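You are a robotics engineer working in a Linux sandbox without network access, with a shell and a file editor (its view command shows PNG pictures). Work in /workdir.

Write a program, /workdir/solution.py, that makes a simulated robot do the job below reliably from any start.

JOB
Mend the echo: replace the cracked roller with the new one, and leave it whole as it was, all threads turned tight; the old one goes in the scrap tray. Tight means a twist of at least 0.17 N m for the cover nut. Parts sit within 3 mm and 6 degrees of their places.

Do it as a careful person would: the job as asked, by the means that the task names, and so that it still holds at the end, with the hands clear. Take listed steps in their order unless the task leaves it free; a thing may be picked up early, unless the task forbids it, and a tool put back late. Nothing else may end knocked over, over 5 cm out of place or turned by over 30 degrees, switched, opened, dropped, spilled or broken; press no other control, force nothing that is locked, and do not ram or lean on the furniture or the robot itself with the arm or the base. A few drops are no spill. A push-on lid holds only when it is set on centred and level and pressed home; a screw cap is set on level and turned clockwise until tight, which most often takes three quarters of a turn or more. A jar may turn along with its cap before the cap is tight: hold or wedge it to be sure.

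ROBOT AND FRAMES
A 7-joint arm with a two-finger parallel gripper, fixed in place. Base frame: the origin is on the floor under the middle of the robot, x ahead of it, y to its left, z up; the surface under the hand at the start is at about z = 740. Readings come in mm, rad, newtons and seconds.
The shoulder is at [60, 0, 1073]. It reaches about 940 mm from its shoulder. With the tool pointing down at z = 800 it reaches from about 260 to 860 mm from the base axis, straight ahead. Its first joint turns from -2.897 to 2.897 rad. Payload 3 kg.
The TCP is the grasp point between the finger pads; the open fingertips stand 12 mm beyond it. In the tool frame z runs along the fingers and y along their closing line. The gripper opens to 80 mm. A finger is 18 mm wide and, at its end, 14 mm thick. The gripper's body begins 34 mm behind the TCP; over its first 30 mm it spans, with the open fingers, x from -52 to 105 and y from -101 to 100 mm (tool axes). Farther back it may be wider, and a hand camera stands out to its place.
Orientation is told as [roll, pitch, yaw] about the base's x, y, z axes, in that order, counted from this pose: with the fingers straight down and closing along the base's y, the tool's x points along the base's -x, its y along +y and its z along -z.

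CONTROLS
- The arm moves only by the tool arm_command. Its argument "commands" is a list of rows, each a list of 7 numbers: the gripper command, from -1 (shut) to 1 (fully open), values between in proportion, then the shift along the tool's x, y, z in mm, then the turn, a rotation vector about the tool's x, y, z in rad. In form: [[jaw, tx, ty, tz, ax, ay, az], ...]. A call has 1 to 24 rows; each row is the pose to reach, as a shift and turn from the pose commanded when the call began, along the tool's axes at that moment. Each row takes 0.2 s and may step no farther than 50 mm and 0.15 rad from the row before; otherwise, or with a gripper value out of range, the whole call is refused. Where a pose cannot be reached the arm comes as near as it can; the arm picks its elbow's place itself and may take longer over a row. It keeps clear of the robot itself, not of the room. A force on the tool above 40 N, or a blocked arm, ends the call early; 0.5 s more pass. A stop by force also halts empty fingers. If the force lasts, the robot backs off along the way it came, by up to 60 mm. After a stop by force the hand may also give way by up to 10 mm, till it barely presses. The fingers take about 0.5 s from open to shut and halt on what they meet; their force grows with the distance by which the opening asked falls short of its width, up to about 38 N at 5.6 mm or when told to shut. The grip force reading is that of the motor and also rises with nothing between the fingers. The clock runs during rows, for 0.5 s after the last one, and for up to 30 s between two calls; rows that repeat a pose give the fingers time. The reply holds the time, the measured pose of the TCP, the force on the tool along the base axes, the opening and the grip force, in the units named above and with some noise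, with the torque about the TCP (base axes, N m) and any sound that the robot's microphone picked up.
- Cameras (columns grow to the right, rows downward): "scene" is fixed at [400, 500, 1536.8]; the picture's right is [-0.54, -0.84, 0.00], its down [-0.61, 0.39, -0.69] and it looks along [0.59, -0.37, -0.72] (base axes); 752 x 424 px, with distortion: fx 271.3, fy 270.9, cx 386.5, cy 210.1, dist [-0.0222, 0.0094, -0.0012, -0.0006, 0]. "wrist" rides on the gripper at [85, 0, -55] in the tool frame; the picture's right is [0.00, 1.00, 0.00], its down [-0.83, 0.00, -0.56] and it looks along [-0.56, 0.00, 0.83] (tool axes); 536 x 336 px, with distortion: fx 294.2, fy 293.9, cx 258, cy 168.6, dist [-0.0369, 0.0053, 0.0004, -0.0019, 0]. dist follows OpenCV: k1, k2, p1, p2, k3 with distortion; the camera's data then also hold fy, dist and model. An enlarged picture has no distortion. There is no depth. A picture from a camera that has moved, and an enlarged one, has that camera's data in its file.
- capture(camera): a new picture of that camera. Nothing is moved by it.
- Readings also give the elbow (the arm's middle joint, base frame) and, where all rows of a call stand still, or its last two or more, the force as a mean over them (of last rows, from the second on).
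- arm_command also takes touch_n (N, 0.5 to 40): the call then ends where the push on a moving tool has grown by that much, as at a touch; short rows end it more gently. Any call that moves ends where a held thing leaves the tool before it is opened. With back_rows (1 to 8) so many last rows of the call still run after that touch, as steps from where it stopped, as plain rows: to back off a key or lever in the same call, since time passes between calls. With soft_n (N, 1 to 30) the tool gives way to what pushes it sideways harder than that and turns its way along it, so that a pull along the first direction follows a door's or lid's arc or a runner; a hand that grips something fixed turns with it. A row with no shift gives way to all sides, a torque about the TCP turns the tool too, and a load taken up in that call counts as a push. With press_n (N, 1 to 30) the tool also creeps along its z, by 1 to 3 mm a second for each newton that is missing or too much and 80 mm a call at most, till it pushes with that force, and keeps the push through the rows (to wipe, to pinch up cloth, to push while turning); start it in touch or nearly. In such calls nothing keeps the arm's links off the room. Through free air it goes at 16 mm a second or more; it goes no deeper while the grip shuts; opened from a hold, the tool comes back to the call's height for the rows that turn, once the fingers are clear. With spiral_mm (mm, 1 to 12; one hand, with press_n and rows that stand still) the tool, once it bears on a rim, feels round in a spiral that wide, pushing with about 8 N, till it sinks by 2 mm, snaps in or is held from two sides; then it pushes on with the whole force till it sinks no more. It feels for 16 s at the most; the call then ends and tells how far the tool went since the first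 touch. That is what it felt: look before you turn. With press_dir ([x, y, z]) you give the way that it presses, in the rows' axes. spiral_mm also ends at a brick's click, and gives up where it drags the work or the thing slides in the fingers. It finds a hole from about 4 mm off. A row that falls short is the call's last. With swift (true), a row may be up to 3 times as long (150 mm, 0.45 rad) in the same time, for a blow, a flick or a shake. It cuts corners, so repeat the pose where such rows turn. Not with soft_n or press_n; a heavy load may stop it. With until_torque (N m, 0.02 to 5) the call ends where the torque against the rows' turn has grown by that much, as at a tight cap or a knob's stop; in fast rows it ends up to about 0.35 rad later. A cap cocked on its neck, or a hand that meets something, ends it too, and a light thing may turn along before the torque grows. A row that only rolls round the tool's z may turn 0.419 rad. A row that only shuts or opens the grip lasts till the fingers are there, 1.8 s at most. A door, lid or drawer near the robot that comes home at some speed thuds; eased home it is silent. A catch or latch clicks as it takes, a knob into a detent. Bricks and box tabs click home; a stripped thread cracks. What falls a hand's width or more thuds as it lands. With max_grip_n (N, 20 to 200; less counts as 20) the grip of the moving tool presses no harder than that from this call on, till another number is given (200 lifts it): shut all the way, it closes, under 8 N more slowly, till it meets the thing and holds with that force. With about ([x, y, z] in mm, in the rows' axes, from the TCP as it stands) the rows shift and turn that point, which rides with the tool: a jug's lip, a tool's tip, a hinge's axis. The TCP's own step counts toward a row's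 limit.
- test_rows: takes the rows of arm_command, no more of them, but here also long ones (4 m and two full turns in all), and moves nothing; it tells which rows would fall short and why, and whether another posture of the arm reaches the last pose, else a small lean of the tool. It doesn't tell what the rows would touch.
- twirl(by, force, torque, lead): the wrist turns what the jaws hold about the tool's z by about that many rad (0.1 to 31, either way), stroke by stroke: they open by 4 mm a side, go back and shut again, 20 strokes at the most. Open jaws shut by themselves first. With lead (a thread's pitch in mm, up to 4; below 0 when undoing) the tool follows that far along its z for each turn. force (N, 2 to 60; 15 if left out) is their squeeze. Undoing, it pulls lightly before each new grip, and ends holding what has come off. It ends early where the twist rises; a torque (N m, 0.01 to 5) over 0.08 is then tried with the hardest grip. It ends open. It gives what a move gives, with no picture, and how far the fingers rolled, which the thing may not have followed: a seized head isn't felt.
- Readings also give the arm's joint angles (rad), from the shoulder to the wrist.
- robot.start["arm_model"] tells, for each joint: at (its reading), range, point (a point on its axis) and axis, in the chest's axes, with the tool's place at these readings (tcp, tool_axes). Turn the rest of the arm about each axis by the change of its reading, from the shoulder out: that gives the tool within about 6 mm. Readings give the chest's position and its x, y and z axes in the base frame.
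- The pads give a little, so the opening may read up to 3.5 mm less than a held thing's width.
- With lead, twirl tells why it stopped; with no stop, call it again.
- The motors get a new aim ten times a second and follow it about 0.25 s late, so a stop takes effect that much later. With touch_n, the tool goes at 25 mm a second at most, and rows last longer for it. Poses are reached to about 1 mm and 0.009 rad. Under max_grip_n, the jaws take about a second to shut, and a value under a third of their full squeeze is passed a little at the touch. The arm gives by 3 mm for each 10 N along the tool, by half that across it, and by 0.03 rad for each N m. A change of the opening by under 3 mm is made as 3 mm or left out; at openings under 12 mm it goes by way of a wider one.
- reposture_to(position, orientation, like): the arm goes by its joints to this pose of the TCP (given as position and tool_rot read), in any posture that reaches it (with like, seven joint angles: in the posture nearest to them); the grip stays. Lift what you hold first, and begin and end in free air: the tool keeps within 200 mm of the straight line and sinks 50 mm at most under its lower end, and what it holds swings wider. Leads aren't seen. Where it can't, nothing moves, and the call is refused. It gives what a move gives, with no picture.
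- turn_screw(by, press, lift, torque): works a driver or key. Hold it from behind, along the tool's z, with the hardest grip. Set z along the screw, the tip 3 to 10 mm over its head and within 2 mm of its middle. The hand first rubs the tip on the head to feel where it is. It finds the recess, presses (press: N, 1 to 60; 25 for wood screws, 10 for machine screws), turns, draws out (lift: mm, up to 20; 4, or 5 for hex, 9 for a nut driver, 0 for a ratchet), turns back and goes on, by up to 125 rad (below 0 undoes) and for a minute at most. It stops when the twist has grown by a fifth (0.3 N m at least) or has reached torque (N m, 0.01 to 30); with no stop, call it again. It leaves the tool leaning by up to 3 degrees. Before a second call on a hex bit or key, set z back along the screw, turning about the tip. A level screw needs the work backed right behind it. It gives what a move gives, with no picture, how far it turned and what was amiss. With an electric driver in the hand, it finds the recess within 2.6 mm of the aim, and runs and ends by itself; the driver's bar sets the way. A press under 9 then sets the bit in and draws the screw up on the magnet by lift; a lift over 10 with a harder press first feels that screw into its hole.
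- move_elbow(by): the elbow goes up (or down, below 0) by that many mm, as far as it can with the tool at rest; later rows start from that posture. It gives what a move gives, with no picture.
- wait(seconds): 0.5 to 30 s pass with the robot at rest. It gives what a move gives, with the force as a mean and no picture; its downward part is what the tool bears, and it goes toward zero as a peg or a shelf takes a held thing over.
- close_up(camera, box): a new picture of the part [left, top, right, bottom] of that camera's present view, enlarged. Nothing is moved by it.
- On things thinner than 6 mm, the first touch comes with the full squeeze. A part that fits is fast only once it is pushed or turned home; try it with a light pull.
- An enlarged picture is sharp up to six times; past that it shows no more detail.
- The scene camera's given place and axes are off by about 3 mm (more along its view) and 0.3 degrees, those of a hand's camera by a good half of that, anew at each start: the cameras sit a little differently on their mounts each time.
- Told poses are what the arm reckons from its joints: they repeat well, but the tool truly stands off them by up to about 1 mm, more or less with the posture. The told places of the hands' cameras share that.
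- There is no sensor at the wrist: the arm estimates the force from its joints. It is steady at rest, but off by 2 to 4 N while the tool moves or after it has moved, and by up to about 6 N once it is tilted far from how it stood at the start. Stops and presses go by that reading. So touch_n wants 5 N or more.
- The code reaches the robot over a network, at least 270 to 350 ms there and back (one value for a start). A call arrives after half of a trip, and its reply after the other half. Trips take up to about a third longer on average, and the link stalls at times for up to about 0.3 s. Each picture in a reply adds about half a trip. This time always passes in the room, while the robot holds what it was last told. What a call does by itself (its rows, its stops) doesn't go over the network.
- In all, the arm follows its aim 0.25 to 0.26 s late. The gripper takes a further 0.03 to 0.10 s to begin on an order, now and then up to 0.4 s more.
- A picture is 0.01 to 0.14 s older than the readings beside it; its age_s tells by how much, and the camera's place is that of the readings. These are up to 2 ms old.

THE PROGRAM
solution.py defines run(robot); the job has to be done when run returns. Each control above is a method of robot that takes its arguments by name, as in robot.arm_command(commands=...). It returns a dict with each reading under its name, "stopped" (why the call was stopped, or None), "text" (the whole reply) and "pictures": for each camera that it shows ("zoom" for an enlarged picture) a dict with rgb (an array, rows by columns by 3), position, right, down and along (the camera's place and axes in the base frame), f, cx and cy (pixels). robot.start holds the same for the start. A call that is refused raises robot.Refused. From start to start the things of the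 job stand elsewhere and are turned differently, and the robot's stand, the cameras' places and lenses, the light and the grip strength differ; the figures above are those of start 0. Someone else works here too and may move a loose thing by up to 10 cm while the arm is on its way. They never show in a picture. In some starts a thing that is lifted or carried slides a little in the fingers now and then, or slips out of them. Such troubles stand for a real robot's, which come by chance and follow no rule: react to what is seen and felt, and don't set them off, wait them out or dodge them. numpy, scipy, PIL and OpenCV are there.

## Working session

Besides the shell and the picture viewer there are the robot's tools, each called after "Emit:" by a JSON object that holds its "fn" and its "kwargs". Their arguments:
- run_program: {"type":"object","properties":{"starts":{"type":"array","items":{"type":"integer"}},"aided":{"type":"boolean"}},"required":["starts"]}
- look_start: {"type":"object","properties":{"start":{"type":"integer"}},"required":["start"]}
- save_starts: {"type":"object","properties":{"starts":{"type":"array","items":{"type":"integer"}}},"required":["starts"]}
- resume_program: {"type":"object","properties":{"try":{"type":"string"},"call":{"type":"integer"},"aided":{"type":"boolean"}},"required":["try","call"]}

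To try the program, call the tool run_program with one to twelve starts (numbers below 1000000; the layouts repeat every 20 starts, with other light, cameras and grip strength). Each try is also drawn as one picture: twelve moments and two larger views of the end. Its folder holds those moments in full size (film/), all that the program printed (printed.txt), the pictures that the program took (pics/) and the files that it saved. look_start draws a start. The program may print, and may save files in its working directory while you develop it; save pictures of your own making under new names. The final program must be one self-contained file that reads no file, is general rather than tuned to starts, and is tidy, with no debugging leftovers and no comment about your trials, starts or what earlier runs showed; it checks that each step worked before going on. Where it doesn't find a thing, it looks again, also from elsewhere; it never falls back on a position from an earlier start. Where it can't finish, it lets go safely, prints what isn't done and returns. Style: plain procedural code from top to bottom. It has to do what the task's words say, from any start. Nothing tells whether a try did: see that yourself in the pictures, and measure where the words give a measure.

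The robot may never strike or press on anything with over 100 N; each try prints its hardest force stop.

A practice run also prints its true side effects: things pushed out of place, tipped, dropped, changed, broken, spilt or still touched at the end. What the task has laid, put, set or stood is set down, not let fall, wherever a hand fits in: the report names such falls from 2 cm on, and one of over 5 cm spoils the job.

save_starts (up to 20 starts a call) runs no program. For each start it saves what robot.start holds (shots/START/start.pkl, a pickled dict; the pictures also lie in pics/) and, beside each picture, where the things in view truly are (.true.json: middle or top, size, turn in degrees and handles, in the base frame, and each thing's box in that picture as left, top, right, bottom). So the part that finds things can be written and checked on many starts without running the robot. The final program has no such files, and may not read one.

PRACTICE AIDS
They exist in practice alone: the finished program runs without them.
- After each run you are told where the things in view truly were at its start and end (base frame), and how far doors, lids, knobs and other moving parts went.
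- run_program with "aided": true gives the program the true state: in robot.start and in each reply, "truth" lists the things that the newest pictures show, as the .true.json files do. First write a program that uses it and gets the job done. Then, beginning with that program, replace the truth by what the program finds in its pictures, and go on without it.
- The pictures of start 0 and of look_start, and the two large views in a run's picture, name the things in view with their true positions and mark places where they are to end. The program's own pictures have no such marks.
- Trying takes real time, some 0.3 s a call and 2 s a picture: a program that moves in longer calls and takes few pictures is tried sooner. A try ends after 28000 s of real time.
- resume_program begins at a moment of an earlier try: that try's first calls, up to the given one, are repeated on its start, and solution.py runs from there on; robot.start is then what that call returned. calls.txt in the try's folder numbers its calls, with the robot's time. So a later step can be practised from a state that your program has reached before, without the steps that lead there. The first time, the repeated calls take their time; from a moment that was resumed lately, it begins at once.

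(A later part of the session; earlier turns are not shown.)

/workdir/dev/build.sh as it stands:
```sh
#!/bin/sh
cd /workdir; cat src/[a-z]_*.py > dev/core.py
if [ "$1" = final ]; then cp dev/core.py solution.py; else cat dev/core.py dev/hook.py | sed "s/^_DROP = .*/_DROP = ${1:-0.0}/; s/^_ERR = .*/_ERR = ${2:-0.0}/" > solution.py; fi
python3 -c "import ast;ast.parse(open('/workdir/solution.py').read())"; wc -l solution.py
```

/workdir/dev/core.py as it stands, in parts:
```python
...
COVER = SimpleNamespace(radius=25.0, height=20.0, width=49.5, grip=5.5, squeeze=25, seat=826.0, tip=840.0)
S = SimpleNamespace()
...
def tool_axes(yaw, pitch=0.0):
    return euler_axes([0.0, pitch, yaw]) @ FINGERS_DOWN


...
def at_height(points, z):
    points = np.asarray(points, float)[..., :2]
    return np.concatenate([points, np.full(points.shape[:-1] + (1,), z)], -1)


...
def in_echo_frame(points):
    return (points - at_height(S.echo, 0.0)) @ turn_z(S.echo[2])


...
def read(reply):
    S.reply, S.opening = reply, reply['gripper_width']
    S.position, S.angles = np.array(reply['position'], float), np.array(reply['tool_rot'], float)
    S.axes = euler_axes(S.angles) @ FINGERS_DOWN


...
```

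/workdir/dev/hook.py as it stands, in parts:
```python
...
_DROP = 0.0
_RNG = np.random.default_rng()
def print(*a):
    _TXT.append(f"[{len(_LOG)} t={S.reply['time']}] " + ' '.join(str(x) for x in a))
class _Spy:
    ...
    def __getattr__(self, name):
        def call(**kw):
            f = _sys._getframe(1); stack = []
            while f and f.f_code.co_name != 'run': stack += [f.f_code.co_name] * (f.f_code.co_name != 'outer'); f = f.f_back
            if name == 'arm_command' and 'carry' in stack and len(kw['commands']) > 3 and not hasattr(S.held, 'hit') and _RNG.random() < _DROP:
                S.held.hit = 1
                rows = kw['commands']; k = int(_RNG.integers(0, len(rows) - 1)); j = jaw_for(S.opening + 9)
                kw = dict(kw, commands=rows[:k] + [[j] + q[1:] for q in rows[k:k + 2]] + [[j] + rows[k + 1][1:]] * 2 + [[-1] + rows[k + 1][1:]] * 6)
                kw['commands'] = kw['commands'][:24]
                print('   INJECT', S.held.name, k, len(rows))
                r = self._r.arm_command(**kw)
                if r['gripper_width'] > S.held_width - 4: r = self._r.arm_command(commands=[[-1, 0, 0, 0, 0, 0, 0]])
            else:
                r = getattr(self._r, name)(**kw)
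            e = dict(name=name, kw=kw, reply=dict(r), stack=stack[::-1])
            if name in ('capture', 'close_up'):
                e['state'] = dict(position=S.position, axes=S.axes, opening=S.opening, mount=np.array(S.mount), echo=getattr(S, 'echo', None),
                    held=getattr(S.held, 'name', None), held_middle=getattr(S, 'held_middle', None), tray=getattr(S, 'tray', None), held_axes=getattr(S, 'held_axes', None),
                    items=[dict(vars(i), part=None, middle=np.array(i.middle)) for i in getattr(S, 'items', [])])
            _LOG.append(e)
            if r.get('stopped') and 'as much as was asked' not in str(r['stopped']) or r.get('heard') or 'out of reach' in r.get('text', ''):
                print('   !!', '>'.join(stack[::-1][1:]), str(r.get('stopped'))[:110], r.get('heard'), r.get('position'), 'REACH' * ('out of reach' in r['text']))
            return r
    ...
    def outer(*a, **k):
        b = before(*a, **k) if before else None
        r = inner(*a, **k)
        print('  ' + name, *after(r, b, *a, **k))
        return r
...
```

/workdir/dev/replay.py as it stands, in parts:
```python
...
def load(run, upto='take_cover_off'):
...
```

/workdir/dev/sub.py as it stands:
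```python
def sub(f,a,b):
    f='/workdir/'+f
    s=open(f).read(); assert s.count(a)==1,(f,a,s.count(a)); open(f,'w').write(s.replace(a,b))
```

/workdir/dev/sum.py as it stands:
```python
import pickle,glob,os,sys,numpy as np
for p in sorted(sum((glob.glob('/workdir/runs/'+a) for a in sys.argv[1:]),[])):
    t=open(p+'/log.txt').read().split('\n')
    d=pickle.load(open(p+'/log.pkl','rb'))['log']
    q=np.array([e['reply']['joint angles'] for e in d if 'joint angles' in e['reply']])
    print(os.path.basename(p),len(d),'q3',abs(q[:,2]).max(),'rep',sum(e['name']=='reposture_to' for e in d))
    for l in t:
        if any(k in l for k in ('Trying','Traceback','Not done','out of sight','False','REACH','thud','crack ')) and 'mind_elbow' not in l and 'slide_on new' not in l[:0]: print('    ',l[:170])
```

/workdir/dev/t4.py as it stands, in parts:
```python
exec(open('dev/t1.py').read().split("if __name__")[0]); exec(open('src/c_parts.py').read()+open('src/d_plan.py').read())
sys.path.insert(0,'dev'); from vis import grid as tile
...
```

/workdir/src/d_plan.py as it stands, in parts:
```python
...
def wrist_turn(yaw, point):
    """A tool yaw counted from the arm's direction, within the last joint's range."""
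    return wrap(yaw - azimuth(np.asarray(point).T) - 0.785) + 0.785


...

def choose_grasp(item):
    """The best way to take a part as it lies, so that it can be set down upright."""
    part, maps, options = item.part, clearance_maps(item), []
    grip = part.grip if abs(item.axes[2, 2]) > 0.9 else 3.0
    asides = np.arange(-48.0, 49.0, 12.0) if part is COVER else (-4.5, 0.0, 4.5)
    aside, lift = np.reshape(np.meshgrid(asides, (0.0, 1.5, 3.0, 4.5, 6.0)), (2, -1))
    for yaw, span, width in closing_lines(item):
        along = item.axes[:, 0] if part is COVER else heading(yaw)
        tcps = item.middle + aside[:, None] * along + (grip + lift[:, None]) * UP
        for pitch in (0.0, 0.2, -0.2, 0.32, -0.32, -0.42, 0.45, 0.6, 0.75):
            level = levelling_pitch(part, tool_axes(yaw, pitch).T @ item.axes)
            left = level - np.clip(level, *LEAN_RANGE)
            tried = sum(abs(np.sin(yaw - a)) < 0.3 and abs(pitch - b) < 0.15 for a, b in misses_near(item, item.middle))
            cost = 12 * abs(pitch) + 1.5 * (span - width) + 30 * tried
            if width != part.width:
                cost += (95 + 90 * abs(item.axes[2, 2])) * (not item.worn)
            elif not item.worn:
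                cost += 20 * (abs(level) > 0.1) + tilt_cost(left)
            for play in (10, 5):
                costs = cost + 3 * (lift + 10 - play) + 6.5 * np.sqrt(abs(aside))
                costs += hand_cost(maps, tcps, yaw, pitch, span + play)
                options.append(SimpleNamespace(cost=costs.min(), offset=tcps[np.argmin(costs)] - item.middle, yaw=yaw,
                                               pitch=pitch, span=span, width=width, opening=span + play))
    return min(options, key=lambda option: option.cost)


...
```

```bash
cd /workdir && sed -n 66,86p runs/039_start204/calls.txt | tr '\n' ';'; echo; echo; sed -n 66,82p runs/040_start204/calls.txt | tr '\n' ';'; echo; echo; sed -n 334,352p runs/039_start204/calls.txt | tr '\n' ';'; echo;echo; sed -n 330,345p runs/040_start204/calls.txt | tr '\n' ';'; echo; python3 - <<'E'
import pickle
d=pickle.load(open('/workdir/runs/040_start204/log.pkl','rb'))['log']
for k in list(range(66,82))+list(range(330,343)):
    r=d[k]['reply']; print(k+1,'>'.join(d[k]['stack'][3:])[-60:],r.get('time'),r.get('position'),r.get('gripper_width'),r.get('wrist_force'),r.get('moment'),str(r.get('stopped'))[:40])
E
```

```text
66 146.6 s arm_command;67 147.0 s close_up;68 150.2 s arm_command;69 150.6 s close_up;70 154.0 s arm_command;71 154.4 s close_up;72 156.6 s arm_command;73 157.0 s close_up;74 157.6 s capture;75 160.4 s arm_command;76 162.9 s arm_command;77 166.2 s arm_command;78 169.4 s arm_command;79 170.5 s arm_command;80 173.8 s arm_command;81 176.6 s arm_command;82 177.7 s arm_command;83 181.0 s arm_command;84 183.7 s arm_command;85 184.7 s arm_command;86 187.8 s arm_command;

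66 150.5 s arm_command;67 150.9 s close_up;68 154.3 s arm_command;69 154.7 s close_up;70 158.1 s arm_command;71 158.5 s close_up;72 161.0 s arm_command;73 161.5 s close_up;74 162.2 s capture;75 165.0 s arm_command;76 167.5 s arm_command;77 170.7 s arm_command;78 174.0 s arm_command;79 175.1 s arm_command;80 178.3 s arm_command;81 181.0 s arm_command;82 182.1 s arm_command;

334 721.2 s arm_command;335 722.9 s arm_command;336 724.4 s arm_command;337 725.5 s arm_command;338 727.1 s arm_command;339 728.5 s arm_command;340 729.6 s arm_command;341 732.4 s arm_command;342 734.9 s arm_command;343 735.9 s arm_command;344 739.2 s arm_command;345 742.0 s arm_command;346 743.1 s arm_command;347 744.4 s arm_command;348 747.0 s arm_command;349 747.4 s close_up;350 750.8 s arm_command;351 751.1 s close_up;352 754.5 s arm_command;

330 745.6 s arm_command;331 747.3 s arm_command;332 748.8 s arm_command;333 749.8 s arm_command;334 751.6 s arm_command;335 753.1 s arm_command;336 754.1 s arm_command;337 757.4 s arm_command;338 760.2 s arm_command;339 761.3 s arm_command;340 762.6 s arm_command;341 765.2 s arm_command;342 765.6 s close_up;343 769.0 s arm_command;344 769.4 s close_up;345 772.8 s arm_command;
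67 bring>find>locate>look_at>look_closely None None None None None None
68 bring>find>locate>look_at>travel>move>follow>send 154.3 [629.8, -25.2, 918.5] 79.8 [-1.3, 1.3, 0.2] [-0.14, -0.08, -0.05] None
69 bring>find>locate>look_at>look_closely None None None None None None
70 bring>find>locate>look_at>travel>move>follow>send 158.1 [629.5, -22.3, 918.5] 79.8 [-1.1, 0.0, 0.1] [-0.08, -0.06, 0.09] None
71 bring>find>locate>look_at>look_closely None None None None None None
72 bring>unscrew>aim_at>look_at>travel>move>follow>send 161.0 [630.6, -24.3, 915.9] 32.8 [-1.6, 1.1, -0.1] [-0.13, -0.15, 0.07] None
73 bring>unscrew>aim_at>look_at>look_closely None None None None None None
74 bring>unscrew>aim_at>look None None None None None None
75 bring>unscrew>lower_round>move>follow>send 165.0 [630.1, -22.9, 871.6] 32.8 [-2.2, -0.1, -0.1] [-0.02, -0.23, 0.16] None
76 bring>unscrew>lower_round>move>follow>send 167.5 [631.0, -24.4, 852.3] 32.8 [-1.6, 0.1, 0.9] [-0.13, -0.07, 0.17] None
77 bring>unscrew>stroke>send 170.7 [630.6, -24.3, 852.8] 23.0 [-6.7, -1.7, 0.4] [0.06, -0.32, 0.05] None
78 bring>unscrew>swing_back>send 174.0 [631.2, -24.4, 852.7] 32.0 [-1.3, 1.2, 0.0] [-0.26, 0.02, 0.01] None
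79 bring>unscrew>swing_back>move>follow>send 175.1 [630.4, -24.1, 851.8] 32.0 [-1.2, 1.3, -0.1] [-0.25, -0.05, -0.03] None
80 bring>unscrew>stroke>send 178.3 [630.3, -25.0, 852.4] 22.9 [-4.7, -3.7, -1.0] [-0.09, -0.23, 0.07] None
81 bring>unscrew>swing_back>send 181.0 [630.7, -24.6, 852.0] 31.9 [-3.1, -0.7, -0.3] [-0.15, -0.39, -0.05] None
82 bring>unscrew>swing_back>move>follow>send 182.1 [630.0, -23.8, 853.1] 31.9 [-3.0, -0.6, -0.4] [-0.07, -0.26, -0.05] None
331 bring>fit>tighten>stroke>send 747.3 [508.6, 128.7, 852.2] 22.8 [-2.3, -0.6, -0.8] [-0.07, -0.28, -0.27] stopped in row 4: the torque grew by the
332 bring>fit>tighten>swing_back>send 748.8 [508.4, 129.2, 852.3] 32.6 [-2.3, 0.4, -1.0] [-0.04, -0.16, -0.08] None
333 bring>fit>tighten>swing_back>move>follow>send 749.8 [508.5, 129.1, 852.3] 32.6 [-2.3, 0.3, -0.8] [-0.04, -0.16, -0.08] None
334 bring>fit>tighten>stroke>send 751.6 [508.5, 128.8, 852.3] 22.8 [-1.1, 1.0, -0.5] [0.06, 0.0, -0.07] stopped in row 4: the torque grew by the
335 bring>fit>tighten>swing_back>send 753.1 [508.4, 129.1, 852.4] 32.6 [-2.8, 0.2, -0.7] [-0.03, -0.27, -0.03] None
336 bring>fit>tighten>swing_back>move>follow>send 754.1 [508.5, 128.9, 852.4] 32.6 [-2.8, 0.3, -0.5] [-0.06, -0.31, 0.02] None
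337 bring>fit>tighten>stroke>send 757.4 [508.5, 128.9, 851.5] 23.1 [-2.1, -1.8, 0.0] [0.2, -0.06, 0.01] None
338 bring>fit>tighten>swing_back>send 760.2 [508.7, 129.2, 851.6] 32.1 [-1.2, -0.1, 0.4] [-0.02, -0.12, -0.02] None
339 bring>fit>tighten>swing_back>move>follow>send 761.3 [508.8, 129.2, 851.7] 32.1 [-0.9, 0.2, 0.7] [-0.05, -0.07, -0.04] None
340 bring>fit>rise>move>follow>send 762.6 [507.2, 128.6, 900.5] 32.1 [-1.5, 0.3, -1.1] [-0.03, -0.09, 0.03] None
341 bring>find>locate>look_at>travel>move>follow>send 765.2 [509.4, 127.5, 918.5] 80.0 [-1.1, -0.2, -1.2] [0.0, 0.07, -0.07] None
342 bring>find>locate>look_at>look_closely None None None None None None
343 bring>find>locate>look_at>travel>move>follow>send 769.0 [507.2, 130.3, 918.8] 80.0 [-0.6, 1.3, -0.5] [-0.23, -0.13, 0.04] None
```

```bash
cd /workdir && cat > solution.py <<'E'
def run(robot):
    print(robot.start['text'][:900])
E
```

```text
(no output)
```

Emit:
{"fn": "resume_program", "kwargs": {"try": "039_start204", "call": 341}}

```text
start 204: the program ran to its end; ended at 733 s after 0 calls; force stops 1, the hardest at 40 N; side effects: te nut0 is still touched; picture: runs/041_start204/film.png
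truly, at the start (base frame, mm): tape echo middle [585.0, 65.0, 794.0], turned -52.0 degrees; new roller middle [657.0, 274.0, 747.0], turned -77.0 degrees; head cover middle [570.0, 53.0, 826.0], turned -52.0 degrees; cover nut middle [509.0, 130.0, 844.0], turned -52.0 degrees; cover nut middle [630.0, -24.0, 844.0], turned -52.0 degrees; scrap tray top [749.0, 196.0, 744.0], turned 141.0 degrees
truly, at the end (base frame, mm): tape echo middle [584.0, 65.0, 794.0], turned -52.0 degrees; head cover middle [569.0, 53.0, 826.0], turned -52.0 degrees; cover nut middle [508.0, 129.0, 844.0], turned -82.0 degrees; cracked roller middle [751.0, 200.0, 751.0], turned -53.0 degrees; scrap tray top [749.0, 196.0, 744.0], turned 141.0 degrees; scrap tray middle [749.0, 196.0, 753.0], turned 141.0 degrees; caddy middle [328.0, 399.0, 766.0], turned -45.0 degrees
time: 732.4
position: [507.6, 129.3, 851.7]
tool_rot: [0.004, -0.002, 0.007]
wrist_force: [-0.9, 0.0, -1.4]
moment: [0.21, -0.01, 0.0]
gripper_width: 22.9
grasp_force: 34.1
joint angles: [0.084, 0.182, 0.185, 2.517, -0.07, 0.445, 0.321]
elbow: [195.0, 27.0, 1369.0]
joints allow a turn about the tool's z of: [1.92, -4.712]
chest position: [0.1, -0.0, 1072.8]
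chest axes: [[1.0, 0.0, 0.0], [0.0, 1.0, 0.0], [0.0, 0.0, 1.0]]
stops so far: 1, the hardest at 40 N
stopped in row 9: the force on the tool passed its limit at 40 N (the readings are from after the stop); the commanded pose is now the measured one
```

```bash
cd /workdir && cp solution_final_a.py solution.py
```

```text
(no output)
```

```bash
cd /workdir && cat dev/replay.py dev/sub.py; rm -rf src_v39; cp -r src src_v39; ls dev
```

```text
import pickle,sys,numpy as np,importlib.util
def load(run, upto='take_cover_off'):
    spec=importlib.util.spec_from_file_location('core','/workdir/dev/core.py'); m=importlib.util.module_from_spec(spec); spec.loader.exec_module(m)
    D=pickle.load(open(f'/workdir/runs/{run}/log.pkl','rb')); log=D['log']
    class R:
        start=D['start']; Refused=type('Refused',(Exception,),{}); k=0
        def __getattr__(s,name):
            def call(**kw):
                while log[R.k]['name']!=name: R.k+=1
                R.k+=1; return log[R.k-1]['reply']
            return call
    class Stop(BaseException): pass
    def stop(*a): raise Stop
    m.take_cover_off=stop; m.mind_elbow=lambda:None
    try: m.run(R())
    except Stop: pass
    return m,log
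def sub(f,a,b):
    f='/workdir/'+f
    s=open(f).read(); assert s.count(a)==1,(f,a,s.count(a)); open(f,'w').write(s.replace(a,b))
b2.py
b3.py
base.py
build.sh
bundle.py
calls.py
core.py
core_v1.py
cov.py
cover_test.py
drops.py
ends.py
fit_none.pkl
fit_none48.pkl
fit_tilt.pkl
held.py
hook.py
inhand.pkl
lg.sh
lib.py
loc
mkloc.py
mont.py
o1.png
pics.py
replay.py
show1.py
slip.py
stop_flipped.py
sub.py
sum.py
t1.py
t10.py
t11.py
t12.py
t13.py
t14.py
t15.py
t16.py
t17.py
t18.py
t19.py
t2.py
t20.py
t21.py
t22.py
t23.py
t24.py
t25.py
t26.py
t27.py
t28.py
t29.py
t3.py
t30.py
t31.py
t32.py
t33.py
t34.py
t4.py
t5.py
t6.py
t7.py
t8.py
t9.py
vis.py
```

```bash
cd /workdir && python3 - <<'E'
exec(open('dev/sub.py').read())
sub('src/d_plan.py','''def choose_grasp(item):
''','''def wall_between_pads(item, tcps, yaw, pitch):
    """How many mm of a round part's wall lie between the pads."""
    depths = np.linspace(*item.part.wall, 21)
    line = item.middle + np.outer(item.part.height / 2 - depths, item.axes[:, 2])
    x, _, z = np.moveaxis((line - tcps[:, None]) @ tool_axes(yaw, pitch), -1, 0)
    return ((abs(x) < 8) & (z < 11)).mean(-1) * np.ptp(depths)


def choose_grasp(item):
''')
sub('src/d_plan.py','''(0.0, 1.5, 3.0, 4.5, 6.0)), (2, -1))''','''(-1.5, 0.0, 1.5, 3.0, 4.5, 6.0)), (2, -1))''')
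sub('src/d_plan.py','''            for play in (10, 5):
                costs = cost + 3 * (lift + 10 - play) + 6.5 * np.sqrt(abs(aside))
''','''            if part is not COVER and width == part.width:
                cost += 30 * np.maximum(0, 5.5 - wall_between_pads(item, tcps, yaw, pitch))
            for play in (10, 5):
                costs = cost + 3 * (abs(lift) + 10 - play) + 6.5 * np.sqrt(abs(aside))
''')
E
dev/build.sh; cat > dev/t35.py <<'E'
import sys; sys.path.insert(0,'/workdir/dev')
from replay import *
np.set_printoptions(precision=1,suppress=True)
m,log=load('040_start203'); S=m.S
def restore(k):
    while 'state' not in log[k]: k+=1
    st=log[k]['state']; S.echo=st['echo']; S.mount=st['mount']; S.tray=st['tray']
    for it,s in zip(S.items,st['items']): it.middle,it.axes,it.lost=s['middle'],s['axes'],s['lost']
for k in (261,282,304,327,349,576):
    restore(k); it=S.items[1]
    g=m.choose_grasp(it)
    print(k,m.in_echo_frame(it.middle),round(g.cost),g.offset,round(m.wrist_turn(g.yaw,it.middle),2),g.pitch,g.opening,m.wall_between_pads(it,(it.middle+g.offset)[None],g.yaw,g.pitch))
    it.middle=m.at_height(np.array([553.,418.]),747.5); g=m.choose_grasp(it)
    print('   table',round(g.cost),g.offset,round(m.wrist_turn(g.yaw,it.middle),2),g.pitch,g.opening,m.wall_between_pads(it,(it.middle+g.offset)[None],g.yaw,g.pitch))
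E
python3 dev/t35.py; cat dev/drops.py
```

```text
1600 solution.py
261 [ 72.4  39.1 809.5] 176 [0.  0.  8.5] 1.02 0.45 33.0 [6.2]
   table 107 [0.  0.  8.5] 2.59 0.75 33.0 [5.7]
282 [ 74.3  39.7 809.5] 162 [0.  0.  8.5] 0.89 0.6 33.0 [7.1]
   table 107 [0.  0.  8.5] 2.59 0.75 33.0 [5.7]
304 [ 80.3  29.9 809.5] 162 [0.  0.  8.5] 1.3 0.6 33.0 [7.1]
   table 107 [0.  0.  8.5] 2.59 0.75 33.0 [5.7]
327 [ 79.7  32.4 809.5] 153 [ 0.  0. 10.] 1.29 0.6 33.0 [5.7]
   table 107 [0.  0.  8.5] 2.58 0.75 33.0 [5.7]
349 [ 79.5  23.8 809.5] 198 [0.  0.  8.5] -1.45 -0.2 33.0 [5.2]
   table 107 [0.  0.  8.5] 2.58 0.75 33.0 [5.7]
576 [-206.5  203.8  751.6] 70 [0. 0. 3.] 2.69 0.0 33.00000000000001 [10.]
   table 77 [0. 0. 6.] 2.68 0.0 33.00000000000001 [10.]
exec(open('/workdir/dev/lib.py').read())
# outcome of every drop: first locate zoom pictures in which the truth lists the part
L=[]
for run in sys.argv[1:]:
    log=load(run); last=None
    idx=[i for i,e in enumerate(log) if 'search' in e['stack'] and not any('search' in log[k]['stack'] for k in range(max(0,i-1),i))]
    for i0 in idx:
        e=next(e for e in log[i0:] if 'state' in e); items=e['state']['items']
        lost=[it for it in items if it['lost']]
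        if not lost: continue
        it=lost[0]; S.echo=e['state']['echo']
        T=[]
        for k in range(i0,min(i0+14,len(log))):
            T+=[t for t in log[k]['reply'].get('truth',[]) if t['name']==it['name'] and 'centre' in t and all(np.linalg.norm(o['middle']-t['centre'])>6 for o in items if o is not it)]
        if not T: print(run,i0,it['name'],'from',in_echo_frame(it['middle']).round(),'NOT IN VIEW'); continue
        t=T[-1]; c=np.array(t['centre'],float)
        print(run[4:],i0,it['name'],'from',in_echo_frame(it['middle']).round(),'to',in_echo_frame(c).round(),'tilt',t['tilt'])
        best=None
        for k in range(i0,min(i0+45,len(log))):
            if log[k]['name']=='close_up' or (log[k]['name']=='capture'):
                v=restore(log[k]); p=project(v,c)
                if 60<p[0]<476 and 50<p[1]<286 and any(np.linalg.norm(np.array(u.get('centre',(0,0,0)))-c)<3 for u in log[k]['reply'].get('truth',[])):
                    s=pixels_per_mm(v,c)
                    if best is None or s>best[0]+0.1: best=s,v,p
        if best and t['tilt']>5:
            s,v,p=best; h=int((130 if 'head' in it['name'] else 30)*s); im=np.pad(draw(v,None),((h,h),(h,h),(0,0)))[int(p[1]):int(p[1])+2*h,int(p[0]):int(p[0])+2*h]
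            L.append(label(cv2.resize(im,(260,260),interpolation=cv2.INTER_CUBIC),f"{run[9:]} {i0} t{t['tilt']}"))
save(L,6)
```

```bash
cd /workdir && python3 - <<'E'
exec(open('dev/sub.py').read())
sub('dev/hook.py',"not hasattr(S.held, 'hit') and _RNG.random() < _DROP:","getattr(S.held, 'hit', 0) < _HITS and _WHO in S.held.name and _RNG.random() < _DROP:")
sub('dev/hook.py',"S.held.hit = 1","S.held.hit = getattr(S.held, 'hit', 0) + 1")
sub('dev/hook.py',"_RNG = np.random","_HITS, _WHO = 2, 'nut'\n_RNG = np.random")
E
dev/build.sh 0.6
```

```text
1601 solution.py
```

Emit:
{"fn": "run_program", "kwargs": {"starts": [20,21,22,23,24,25,26,27,28,29,30,31], "aided": true}}

```text
start 20: the program ran to its end; ended at 1568 s after 501 calls; force stops 0; side effects: none; picture: runs/042_start20/film.png
truly, at the start (base frame, mm): tape echo middle [600.0, 324.0, 794.0], turned -20.0 degrees; new roller middle [575.0, 16.0, 747.0], turned 74.0 degrees; head cover middle [593.0, 305.0, 826.0], turned -20.0 degrees; cover nut middle [501.0, 338.0, 844.0], turned -20.0 degrees; cover nut middle [685.0, 272.0, 844.0], turned -20.0 degrees; cracked roller middle [627.0, 293.0, 811.0], turned -20.0 degrees; scrap tray top [728.0, 113.0, 744.0], turned -87.0 degrees
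truly, at the end (base frame, mm): tape echo middle [599.0, 323.0, 794.0], turned -20.0 degrees; head cover middle [593.0, 305.0, 826.0], turned -20.0 degrees; cover nut middle [538.0, 366.0, 814.0], turned -20.0 degrees; cover nut middle [659.0, 335.0, 809.0], turned 131.0 degrees; cracked roller middle [733.0, 117.0, 751.0], turned -28.0 degrees; scrap tray top [729.0, 113.0, 744.0], turned -87.0 degrees; caddy middle [293.0, 434.0, 766.0], turned -45.0 degrees; echo leaflet middle [855.0, 437.0, 873.0], turned -43.0 degrees; scrap tray middle [729.0, 113.0, 753.0], turned -87.0 degrees; caddy leaflet middle [526.0, 766.0, 873.0], turned -45.0 degrees; head cleaner bottle middle [269.0, 643.0, 780.0], turned -45.0 degrees
[498 t=1553.8] Not done: the cover nut was not found. Not in place: cover nut, cover nut

start 21: the program ran to its end; ended at 1413 s after 544 calls; force stops 0; side effects: none; picture: runs/042_start21/film.png
truly, at the start (base frame, mm): tape echo middle [631.0, 260.0, 794.0], turned -34.0 degrees; new roller middle [574.0, 113.0, 747.0], turned -79.0 degrees; head cover middle [620.0, 244.0, 826.0], turned -34.0 degrees; cover nut middle [539.0, 299.0, 844.0], turned -34.0 degrees; cover nut middle [701.0, 189.0, 844.0], turned -34.0 degrees; scrap tray top [799.0, 99.0, 744.0], turned -45.0 degrees; caddy middle [293.0, 434.0, 766.0], turned -45.0 degrees; head cleaner bottle middle [269.0, 643.0, 780.0], turned -45.0 degrees
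truly, at the end (base frame, mm): tape echo middle [630.0, 259.0, 794.0], turned -35.0 degrees; head cover middle [619.0, 243.0, 826.0], turned -35.0 degrees; cover nut middle [538.0, 299.0, 844.0], turned 6.0 degrees; cover nut middle [699.0, 188.0, 844.0], turned 162.0 degrees; cracked roller middle [807.0, 95.0, 751.0], turned -120.0 degrees; scrap tray top [799.0, 99.0, 744.0], turned -45.0 degrees; scrap tray middle [799.0, 99.0, 753.0], turned -45.0 degrees; echo leaflet middle [874.0, 389.0, 873.0], turned -41.0 degrees
[541 t=1408.4] The new roller is in, the echo is closed and the cracked roller is in the scrap tray.

start 22: the program ran to its end; ended at 1467 s after 588 calls; force stops 0; side effects: none; picture: runs/042_start22/film.png
truly, at the start (base frame, mm): tape echo middle [621.0, 154.0, 794.0], turned -44.0 degrees; new roller middle [504.0, 99.0, 747.0], turned -32.0 degrees; head cover middle [607.0, 140.0, 826.0], turned -44.0 degrees; cover nut middle [537.0, 209.0, 844.0], turned -44.0 degrees; cover nut middle [677.0, 72.0, 844.0], turned -44.0 degrees; scrap tray top [799.0, 28.0, 744.0], turned -45.0 degrees
truly, at the end (base frame, mm): tape echo middle [619.0, 153.0, 794.0], turned -44.0 degrees; head cover middle [605.0, 139.0, 826.0], turned -44.0 degrees; cover nut middle [535.0, 207.0, 844.0], turned -43.0 degrees; cover nut middle [676.0, 71.0, 844.0], turned 154.0 degrees; cracked roller middle [796.0, 36.0, 751.0], turned 45.0 degrees; scrap tray top [799.0, 28.0, 744.0], turned -45.0 degrees; scrap tray middle [799.0, 28.0, 753.0], turned -45.0 degrees; echo leaflet middle [854.0, 318.0, 873.0], turned -35.0 degrees
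[585 t=1463.0] The new roller is in, the echo is closed and the cracked roller is in the scrap tray.

start 23: the program ran to its end; ended at 1100 s after 468 calls; force stops 0; side effects: none; picture: runs/042_start23/film.png
truly, at the start (base frame, mm): tape echo middle [528.0, 130.0, 794.0], turned -52.0 degrees; new roller middle [676.0, 237.0, 747.0], turned 88.0 degrees; head cover middle [512.0, 118.0, 826.0], turned -52.0 degrees; cover nut middle [452.0, 195.0, 844.0], turned -52.0 degrees; cover nut middle [573.0, 41.0, 844.0], turned -52.0 degrees; scrap tray top [799.0, 99.0, 744.0], turned -45.0 degrees
truly, at the end (base frame, mm): tape echo middle [527.0, 129.0, 794.0], turned -52.0 degrees; head cover middle [511.0, 117.0, 826.0], turned -52.0 degrees; cover nut middle [450.0, 194.0, 844.0], turned 133.0 degrees; cover nut middle [572.0, 40.0, 844.0], turned 132.0 degrees; cracked roller middle [801.0, 103.0, 751.0], turned -60.0 degrees; scrap tray top [799.0, 99.0, 744.0], turned -45.0 degrees; scrap tray middle [799.0, 99.0, 753.0], turned -45.0 degrees; echo leaflet middle [821.0, 387.0, 873.0], turned -40.0 degrees
[465 t=1096.2] The new roller is in, the echo is closed and the cracked roller is in the scrap tray.

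start 24: the program ran to its end; ended at 1544 s after 559 calls; force stops 0; side effects: none; picture: runs/042_start24/film.png
truly, at the start (base frame, mm): tape echo middle [585.0, 65.0, 794.0], turned -52.0 degrees; new roller middle [657.0, 274.0, 747.0], turned -77.0 degrees; head cover middle [570.0, 53.0, 826.0], turned -52.0 degrees; cover nut middle [509.0, 130.0, 844.0], turned -52.0 degrees; cover nut middle [630.0, -24.0, 844.0], turned -52.0 degrees; scrap tray top [749.0, 196.0, 744.0], turned 141.0 degrees; caddy middle [328.0, 399.0, 766.0], turned -45.0 degrees; head cleaner bottle middle [304.0, 608.0, 780.0], turned -45.0 degrees; duster middle [163.0, 595.0, 756.0], its own corners [[71.0, 667.0, 742.0], [91.0, 563.0, 741.0], [169.0, 470.0, 741.0], [215.0, 638.0, 741.0]], 29% lying open
truly, at the end (base frame, mm): tape echo middle [584.0, 65.0, 794.0], turned -51.0 degrees; head cover middle [568.0, 53.0, 826.0], turned -52.0 degrees; cover nut middle [508.0, 129.0, 844.0], turned -55.0 degrees; cover nut middle [673.0, -41.0, 747.0], turned 76.0 degrees; cracked roller middle [750.0, 201.0, 751.0], turned -54.0 degrees; scrap tray top [749.0, 196.0, 744.0], turned 141.0 degrees; scrap tray middle [749.0, 196.0, 753.0], turned 141.0 degrees; echo leaflet middle [885.0, 403.0, 873.0], turned -48.0 degrees
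[556 t=1530.1] Not done: the cover nut was not found. Not in place: cover nut

start 25: the program ran to its end; ended at 1267 s after 520 calls; force stops 1, the hardest at 40 N; side effects: none; picture: runs/042_start25/film.png
truly, at the start (base frame, mm): tape echo middle [616.0, 295.0, 794.0], turned -45.0 degrees; new roller middle [509.0, 153.0, 747.0], turned 70.0 degrees; head cover middle [602.0, 282.0, 826.0], turned -45.0 degrees; cover nut middle [533.0, 351.0, 844.0], turned -45.0 degrees; cover nut middle [671.0, 212.0, 844.0], turned -45.0 degrees; scrap tray top [834.0, 134.0, 744.0], turned -45.0 degrees
truly, at the end (base frame, mm): tape echo middle [614.0, 294.0, 794.0], turned -45.0 degrees; head cover middle [601.0, 280.0, 826.0], turned -45.0 degrees; cover nut middle [531.0, 350.0, 844.0], turned -65.0 degrees; cover nut middle [669.0, 211.0, 844.0], turned -79.0 degrees; cracked roller middle [827.0, 130.0, 751.0], turned -60.0 degrees; scrap tray top [835.0, 134.0, 744.0], turned -45.0 degrees; scrap tray middle [835.0, 134.0, 753.0], turned -45.0 degrees; echo leaflet middle [870.0, 391.0, 873.0], turned -48.0 degrees
[517 t=1262.5] The new roller is in, the echo is closed and the cracked roller is in the scrap tray.

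start 26: the program ran to its end; ended at 1406 s after 563 calls; force stops 0; side effects: none; picture: runs/042_start26/film.png
truly, at the start (base frame, mm): tape echo middle [536.0, 388.0, 794.0], turned -1.0 degrees; new roller middle [564.0, 141.0, 747.0], turned -152.0 degrees; head cover middle [535.0, 369.0, 826.0], turned -1.0 degrees; cover nut middle [437.0, 371.0, 844.0], turned -1.0 degrees; cover nut middle [633.0, 367.0, 844.0], turned -1.0 degrees; scrap tray top [693.0, 205.0, 744.0], turned -45.0 degrees
truly, at the end (base frame, mm): tape echo middle [535.0, 386.0, 794.0], turned -1.0 degrees; new roller middle [570.0, 367.0, 811.0], turned -101.0 degrees; head cover middle [534.0, 367.0, 826.0], turned -1.0 degrees; cover nut middle [436.0, 369.0, 844.0], turned 8.0 degrees; cover nut middle [632.0, 365.0, 844.0], turned -45.0 degrees; cracked roller middle [694.0, 211.0, 751.0], turned 0.0 degrees; scrap tray top [693.0, 205.0, 744.0], turned -45.0 degrees; scrap tray middle [693.0, 205.0, 753.0], turned -45.0 degrees
[560 t=1401.4] The new roller is in, the echo is closed and the cracked roller is in the scrap tray.

start 27: the program ran to its end; ended at 1252 s after 521 calls; force stops 0; side effects: none; picture: runs/042_start27/film.png
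truly, at the start (base frame, mm): tape echo middle [461.0, 182.0, 794.0], turned -42.0 degrees; new roller middle [331.0, 336.0, 747.0], turned -138.0 degrees; head cover middle [448.0, 168.0, 826.0], turned -42.0 degrees; cover nut middle [375.0, 233.0, 844.0], turned -42.0 degrees; cover nut middle [521.0, 102.0, 844.0], turned -42.0 degrees; scrap tray top [533.0, 371.0, 744.0], turned 173.0 degrees; caddy middle [222.0, 505.0, 766.0], turned -45.0 degrees
truly, at the end (base frame, mm): tape echo middle [459.0, 181.0, 794.0], turned -42.0 degrees; head cover middle [446.0, 167.0, 826.0], turned -42.0 degrees; cover nut middle [373.0, 232.0, 844.0], turned 80.0 degrees; cracked roller middle [534.0, 388.0, 751.0], turned -48.0 degrees; scrap tray top [534.0, 371.0, 744.0], turned 173.0 degrees; scrap tray middle [534.0, 371.0, 753.0], turned 173.0 degrees; echo leaflet middle [775.0, 487.0, 873.0], turned -51.0 degrees; caddy middle [222.0, 505.0, 766.0], turned -45.0 degrees
[518 t=1247.6] The new roller is in, the echo is closed and the cracked roller is in the scrap tray.

start 28: the program ran to its end; ended at 1376 s after 529 calls; force stops 0; side effects: none; picture: runs/042_start28/film.png
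truly, at the start (base frame, mm): tape echo middle [661.0, 388.0, 794.0], turned -67.0 degrees; new roller middle [471.0, 246.0, 747.0], turned 109.0 degrees; head cover middle [643.0, 380.0, 826.0], turned -67.0 degrees; cover nut middle [604.0, 470.0, 844.0], turned -67.0 degrees; cover nut middle [682.0, 290.0, 844.0], turned -67.0 degrees; scrap tray top [785.0, 184.0, 744.0], turned 16.0 degrees; caddy middle [328.0, 540.0, 766.0], turned -45.0 degrees
truly, at the end (base frame, mm): tape echo middle [660.0, 388.0, 794.0], turned -66.0 degrees; new roller middle [656.0, 346.0, 811.0], turned 86.0 degrees; head cover middle [642.0, 380.0, 826.0], turned -66.0 degrees; cover nut middle [602.0, 470.0, 844.0], turned 49.0 degrees; cover nut middle [681.0, 290.0, 844.0], turned -31.0 degrees; cracked roller middle [787.0, 189.0, 751.0], turned -13.0 degrees; scrap tray top [786.0, 184.0, 744.0], turned 16.0 degrees; scrap tray middle [786.0, 184.0, 753.0], turned 16.0 degrees
[526 t=1371.5] The new roller is in, the echo is closed and the cracked roller is in the scrap tray.

start 29: the program ran to its end; ended at 1294 s after 537 calls; force stops 0; side effects: none; picture: runs/042_start29/film.png
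truly, at the start (base frame, mm): tape echo middle [525.0, 142.0, 794.0], turned -42.0 degrees; new roller middle [617.0, 290.0, 747.0], turned 86.0 degrees; head cover middle [512.0, 128.0, 826.0], turned -42.0 degrees; cover nut middle [439.0, 193.0, 844.0], turned -42.0 degrees; cover nut middle [585.0, 63.0, 844.0], turned -42.0 degrees; scrap tray top [522.0, 387.0, 744.0], turned 138.0 degrees
truly, at the end (base frame, mm): tape echo middle [523.0, 141.0, 794.0], turned -41.0 degrees; head cover middle [511.0, 126.0, 826.0], turned -41.0 degrees; cover nut middle [437.0, 191.0, 844.0], turned -72.0 degrees; cracked roller middle [526.0, 396.0, 751.0], turned -12.0 degrees; scrap tray top [522.0, 388.0, 744.0], turned 138.0 degrees; scrap tray middle [522.0, 388.0, 753.0], turned 138.0 degrees; echo leaflet middle [786.0, 512.0, 873.0], turned -46.0 degrees; caddy middle [222.0, 505.0, 766.0], turned -45.0 degrees
[534 t=1289.8] The new roller is in, the echo is closed and the cracked roller is in the scrap tray.

start 30: the program ran to its end; ended at 1581 s after 635 calls; force stops 1, the hardest at 40 N; side effects: none; picture: runs/042_start30/film.png
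truly, at the start (base frame, mm): tape echo middle [545.0, 135.0, 794.0], turned -24.0 degrees; new roller middle [442.0, 293.0, 747.0], turned -52.0 degrees; head cover middle [537.0, 117.0, 826.0], turned -24.0 degrees; cover nut middle [447.0, 157.0, 844.0], turned -24.0 degrees; cover nut middle [626.0, 78.0, 844.0], turned -24.0 degrees; scrap tray top [799.0, 28.0, 744.0], turned -45.0 degrees; caddy middle [293.0, 363.0, 766.0], turned -45.0 degrees
truly, at the end (base frame, mm): tape echo middle [539.0, 133.0, 794.0], turned -23.0 degrees; head cover middle [532.0, 115.0, 826.0], turned -23.0 degrees; cover nut middle [442.0, 153.0, 844.0], turned -49.0 degrees; cover nut middle [622.0, 77.0, 844.0], turned -37.0 degrees; cracked roller middle [797.0, 28.0, 751.0], turned -60.0 degrees; scrap tray top [800.0, 28.0, 744.0], turned -45.0 degrees; scrap tray middle [800.0, 28.0, 753.0], turned -45.0 degrees; echo leaflet middle [817.0, 288.0, 873.0], turned -41.0 degrees
[632 t=1576.7] The new roller is in, the echo is closed and the cracked roller is in the scrap tray.

start 31: the program ran to its end; ended at 1182 s after 511 calls; force stops 0; side effects: none; picture: runs/042_start31/film.png
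truly, at the start (base frame, mm): tape echo middle [490.0, 226.0, 794.0], turned -42.0 degrees; new roller middle [370.0, 405.0, 747.0], turned 34.0 degrees; head cover middle [477.0, 211.0, 826.0], turned -42.0 degrees; cover nut middle [405.0, 277.0, 844.0], turned -42.0 degrees; cover nut middle [550.0, 146.0, 844.0], turned -42.0 degrees; scrap tray top [693.0, 134.0, 744.0], turned -45.0 degrees; caddy middle [187.0, 470.0, 766.0], turned -45.0 degrees; echo leaflet middle [715.0, 430.0, 873.0], turned -57.0 degrees
truly, at the end (base frame, mm): tape echo middle [489.0, 224.0, 794.0], turned -42.0 degrees; head cover middle [476.0, 210.0, 826.0], turned -42.0 degrees; cover nut middle [403.0, 276.0, 844.0], turned -97.0 degrees; cover nut middle [548.0, 144.0, 844.0], turned -48.0 degrees; cracked roller middle [698.0, 135.0, 751.0], turned 31.0 degrees; scrap tray top [693.0, 134.0, 744.0], turned -45.0 degrees; scrap tray middle [693.0, 134.0, 753.0], turned -45.0 degrees; echo leaflet middle [715.0, 430.0, 873.0], turned -57.0 degrees
[508 t=1177.9] The new roller is in, the echo is closed and the cracked roller is in the scrap tray.
```

```bash
cd /workdir && cp solution_final_a.py solution.py; grep -c INJECT runs/042*/log.txt; python3 dev/sum.py '042*' | grep -v "slipped out"; cut -c1-230 runs/042_start20/log.txt | grep -v "check_echo\|torque\|REACH\|head cover" | tail -60
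```

```text
runs/042_start20/log.txt:4
runs/042_start21/log.txt:4
runs/042_start22/log.txt:4
runs/042_start23/log.txt:2
runs/042_start24/log.txt:2
runs/042_start25/log.txt:2
runs/042_start26/log.txt:2
runs/042_start27/log.txt:1
runs/042_start28/log.txt:3
runs/042_start29/log.txt:2
runs/042_start30/log.txt:4
runs/042_start31/log.txt:2
042_start20 501 q3 0.915 rep 0
     Traceback (most recent call last):
     [498 t=1553.8] Not done: the cover nut was not found. Not in place: cover nut, cover nut
042_start21 544 q3 0.658 rep 0
042_start22 588 q3 2.414 rep 1
042_start23 468 q3 0.698 rep 0
042_start24 559 q3 0.881 rep 0
     [387 t=946.3] Trying again: the cover nut is not where it was
     [403 t=985.9] Trying again: the cover nut is not where it was
     [419 t=1024.8] Trying again: the cover nut is not where it was
     [435 t=1062.8] Trying again: the cover nut is not where it was
     [451 t=1102.1] Trying again: the cover nut is not where it was
     Traceback (most recent call last):
     [556 t=1530.1] Not done: the cover nut was not found. Not in place: cover nut
042_start25 520 q3 0.649 rep 0
     [261 t=671.6] Trying again: the new roller is not where it was
042_start26 563 q3 0.904 rep 0
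042_start27 521 q3 0.927 rep 0
042_start28 529 q3 0.684 rep 0
     [239 t=653.7] Trying again: the fingers missed the new roller
042_start29 537 q3 0.853 rep 0
     [241 t=581.0] Trying again: the fingers missed the new roller
042_start30 635 q3 0.74 rep 0
     [428 t=1081.8] Trying again: the fingers met something on their way down
042_start31 511 q3 0.838 rep 0
[374 t=959.5]   likeliest cover nut 120 | 0.35 [533. 369. 814.] 0.0 | 0.35 [524. 354. 840.] -0.7 | 0.33 [524. 333. 850.] -0.7 | 0.32 [419. 411. 752.] 0.0 | 0.31 [488. 336. 848.] 0.0
[379 t=999.0]   likeliest cover nut 16
[379 t=999.0]   best_pose cover nut 0.37 [538.25 365.59 813.65] [ 4.97 -3.84  0.  ] tilt 90
[383 t=1016.5]   likeliest cover nut 16
[383 t=1016.5]   best_pose cover nut 0.36 [537.2  363.79 813.65] [ 12.92   9.36 -26.19] tilt 90
[387 t=1034.3]   likeliest cover nut 16
[387 t=1034.3]   best_pose cover nut 0.32 [522.5  346.46 842.99] [-1.78 13.04 -6.55] tilt 90
[391 t=1053.1]   likeliest cover nut 16
[391 t=1053.1]   best_pose cover nut 0.23 [419.21 410.13 753.3 ] [-0.07 -1.29  1.65] tilt 109
[395 t=1070.5]   likeliest cover nut 16
[395 t=1070.5]   best_pose cover nut 0.37 [492.65 335.63 847.65] [ 4.37 -0.79  0.  ] tilt 90
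[405 t=1103.2]   likeliest cover nut 120 | 0.28 [281. 272. 752.] 0.0 | 0.27 [461. 299. 808.] 0.7 | 0.23 [440. 296. 754.] -0.7 | 0.22 [263. 281. 752.] 0.0 | 0.21 [284. 293. 754.] -0.7
[410 t=1140.5]   likeliest cover nut 16
[410 t=1140.5]   best_pose cover nut 0.31 [277.73 270.86 754.59] [-3.63 -1.13  2.94] tilt 117
[414 t=1157.4]   likeliest cover nut 16
[414 t=1157.4]   best_pose cover nut 0.33 [468.19 313.04 814.  ] [ 6.82 14.05  5.53] tilt 60
[424 t=1191.7]   likeliest cover nut 120 | 0.34 [424. 407. 754.] -0.7 | 0.27 [424. 308. 750.] 0.7 | 0.25 [427. 428. 752.] 0.0 | 0.24 [436. 476. 754.] -0.7 | 0.24 [412. 353. 750.] 0.7
[428 t=1227.6]   likeliest cover nut 16
[428 t=1227.6]   best_pose cover nut 0.25 [425.38 409.01 751.65] [ 1.72  1.68 -1.89] tilt 90
[433 t=1245.5]   likeliest cover nut 16
[433 t=1245.5]   best_pose cover nut 0.2 [431.77 294.48 751.65] [  8.11 -13.86   1.4 ] tilt 90
[443 t=1277.5]   likeliest cover nut 120 | 0.33 [589. 240. 797.] 0.0 | 0.24 [640. 249. 812.] 0.7 | 0.23 [568. 243. 787.] -0.7 | 0.23 [607. 225. 791.] -0.7 | 0.22 [631. 213. 752.] 0.0
[447 t=1313.5]   likeliest cover nut 16
[447 t=1313.5]   best_pose cover nut 0.38 [579.24 242.21 795.32] [-9.74  2.13 -1.33] tilt 90
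[457 t=1347.5]   likeliest cover nut 120 | 0.28 [595. 565. 750.] 0.7 | 0.26 [439. 433. 752.] 0.0 | 0.26 [355. 532. 754.] -0.7 | 0.26 [418. 415. 754.] -0.7 | 0.25 [493. 439. 754.] -0.7
[461 t=1384.2]   likeliest cover nut 16
[461 t=1384.2]   best_pose cover nut 0.37 [604.39 562.15 747.44] [ 9.81 -2.61 -2.81] tilt 116
[465 t=1401.9]   likeliest cover nut 16
[465 t=1401.9]   best_pose cover nut 0.35 [424.16 420.35 748.51] [-14.42 -12.41  -3.14] tilt 111
[469 t=1419.7]   likeliest cover nut 16
[469 t=1419.7]   best_pose cover nut 0.23 [365.78 538.49 753.24] [11.2   6.73 -0.3 ] tilt 46
[480 t=1453.5]   likeliest cover nut 120 | 0.28 [769. 146. 758.] -0.7 | 0.28 [691. 281. 848.] 0.0 | 0.26 [580. 341. 842.] -0.7 | 0.25 [682. 263. 850.] -0.7 | 0.25 [664. 212. 752.] 0.0
[484 t=1487.7]   likeliest cover nut 16
[484 t=1487.7]   best_pose cover nut 0.28 [763.32 155.08 755.65] [-5.58  9.57 -1.89] tilt 90
[488 t=1505.3]   likeliest cover nut 16
[488 t=1505.3]   best_pose cover nut 0.36 [676.57 277.86 847.65] [-14.33  -2.65   0.  ] tilt 90
[494 t=1525.3]   likeliest cover nut 120 | 0.38 [539. 365. 814.] 0.0 | 0.25 [647. 347. 824.] 0.0 | 0.24 [635. 536. 752.] 0.0 | 0.24 [581. 395. 816.] -0.7 | 0.23 [641. 515. 752.] 0.0
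[498 t=1553.8]   likeliest cover nut 16
[498 t=1553.8]   best_pose cover nut 0.37 [538.55 365.42 813.65] [-0.65  0.57  0.  ] tilt 90
Traceback (most recent call last):
  File "solution.py", line 1590, in mend
    try: _mend()
         ~~~~~^^
  File "solution.py", line 1502, in mend
    put_cover_on(cover, nuts)
    ~~~~~~~~~~~~^^^^^^^^^^^^^
  File "solution.py", line 1478, in put_cover_on
    bring(nut, lambda item: is_fitted(item) or not is_fitted(cover), fit)
    ~~~~~^^^^^^^^^^^^^^^^^^^^^^^^^^^^^^^^^^^^^^^^^^^^^^^^^^^^^^^^^^^^^^^^
  File "solution.py", line 1445, in bring
    find(item)
    ~~~~^^^^^^
  File "solution.py", line 1128, in find
    search(item)
    ~~~~~~^^^^^^
  File "solution.py", line 1122, in search
    raise Missing(f'the {item.name} was not found')
<run_path>.Missing: the cover nut was not found

[498 t=1553.8] Not done: the cover nut was not found. Not in place: cover nut, cover nut
```

```bash
cd /workdir && cut -c1-230 runs/042_start24/log.txt | grep -v "check_echo\|torque\|REACH\|head cover" | tail -45; grep -h "passed its limit" runs/042*/log.txt | cut -c1-250
```

```text
[494 t=1254.6]   likeliest cover nut 16
[494 t=1254.6]   best_pose cover nut 0.32 [646.23 -46.86 802.24] [  9.29 -15.45 -47.31] tilt 118
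[505 t=1288.3]   likeliest cover nut 120 | 0.29 [663.  58. 812.] 0.7 | 0.27 [534. 148. 821.] -0.7 | 0.27 [504. 184. 752.] 0.0 | 0.27 [684. 181. 754.] -0.7 | 0.26 [663.  28. 816.] -0.7
[509 t=1324.1]   likeliest cover nut 16
[509 t=1324.1]   best_pose cover nut 0.3 [659.22  59.31 813.74] [-3.33  1.32  1.49] tilt 62
[513 t=1341.6]   likeliest cover nut 16
[513 t=1341.6]   best_pose cover nut 0.32 [535.05 140.94 813.65] [ 1.49 -7.05 -7.65] tilt 90
[517 t=1359.5]   likeliest cover nut 16
[517 t=1359.5]   best_pose cover nut 0.13 [503.07 172.69 751.65] [ -0.48 -11.3    0.  ] tilt 90
[521 t=1375.5]   likeliest cover nut 16
[521 t=1375.5]   best_pose cover nut 0.23 [695.15 189.19 751.5 ] [11.6   8.19 -2.04] tilt 180
[525 t=1393.0]   likeliest cover nut 16
[525 t=1393.0]   best_pose cover nut 0.34 [663.71  32.72 814.05] [ 1.16  4.72 -1.49] tilt 64
[536 t=1427.8]   likeliest cover nut 120 | 0.31 [751. 207. 766.] -1.0 | 0.30 [802. 210. 758.] -0.7 | 0.27 [751. 186. 771.] -0.7 | 0.27 [694. 189. 752.] -1.0 | 0.27 [706.  42. 812.] 0.7
[540 t=1463.6]   likeliest cover nut 16
[540 t=1463.6]   best_pose cover nut 0.25 [746.26 196.95 765.49] [-4.85 -9.88 -0.01] tilt 157
[544 t=1479.5]   likeliest cover nut 16
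[544 t=1479.5]   best_pose cover nut 0.33 [802.66 202.02 755.65] [ 0.54 -7.82 -1.89] tilt 90
[548 t=1496.3]   likeliest cover nut 16
[548 t=1496.3]   best_pose cover nut 0.28 [745.7  201.59 762.1 ] [-5.42 15.75 -8.5 ] tilt 161
[552 t=1513.6]   likeliest cover nut 16
[552 t=1513.6]   best_pose cover nut 0.23 [694.88 188.38 751.5 ] [ 0.76 -0.46  0.  ] tilt 180
[556 t=1530.1]   likeliest cover nut 16
[556 t=1530.1]   best_pose cover nut 0.11 [686.64  53.99 809.24] [-19.48  12.15  -2.77] tilt 111
Traceback (most recent call last):
  File "solution.py", line 1590, in mend
    try: _mend()
         ~~~~~^^
  File "solution.py", line 1502, in mend
    put_cover_on(cover, nuts)
    ~~~~~~~~~~~~^^^^^^^^^^^^^
  File "solution.py", line 1478, in put_cover_on
    bring(nut, lambda item: is_fitted(item) or not is_fitted(cover), fit)
    ~~~~~^^^^^^^^^^^^^^^^^^^^^^^^^^^^^^^^^^^^^^^^^^^^^^^^^^^^^^^^^^^^^^^^
  File "solution.py", line 1445, in bring
    find(item)
    ~~~~^^^^^^
  File "solution.py", line 1128, in find
    search(item)
    ~~~~~~^^^^^^
  File "solution.py", line 1122, in search
    raise Missing(f'the {item.name} was not found')
<run_path>.Missing: the cover nut was not found

[556 t=1530.1] Not done: the cover nut was not found. Not in place: cover nut
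[241 t=629.2]    !! mend>bring>grasp>send stopped in row 1: the force on the tool passed its limit at 40 N (the readings are from after the stop); the c None [626.9, 256.3, 819.1] 
[108 t=281.7]    !! mend>take_cover_off>bring>unscrew>stroke>send stopped in row 7: the force on the tool passed its limit at 40 N (the readings are from after the stop); the c None [445.1, 155.2, 856.3] 
```

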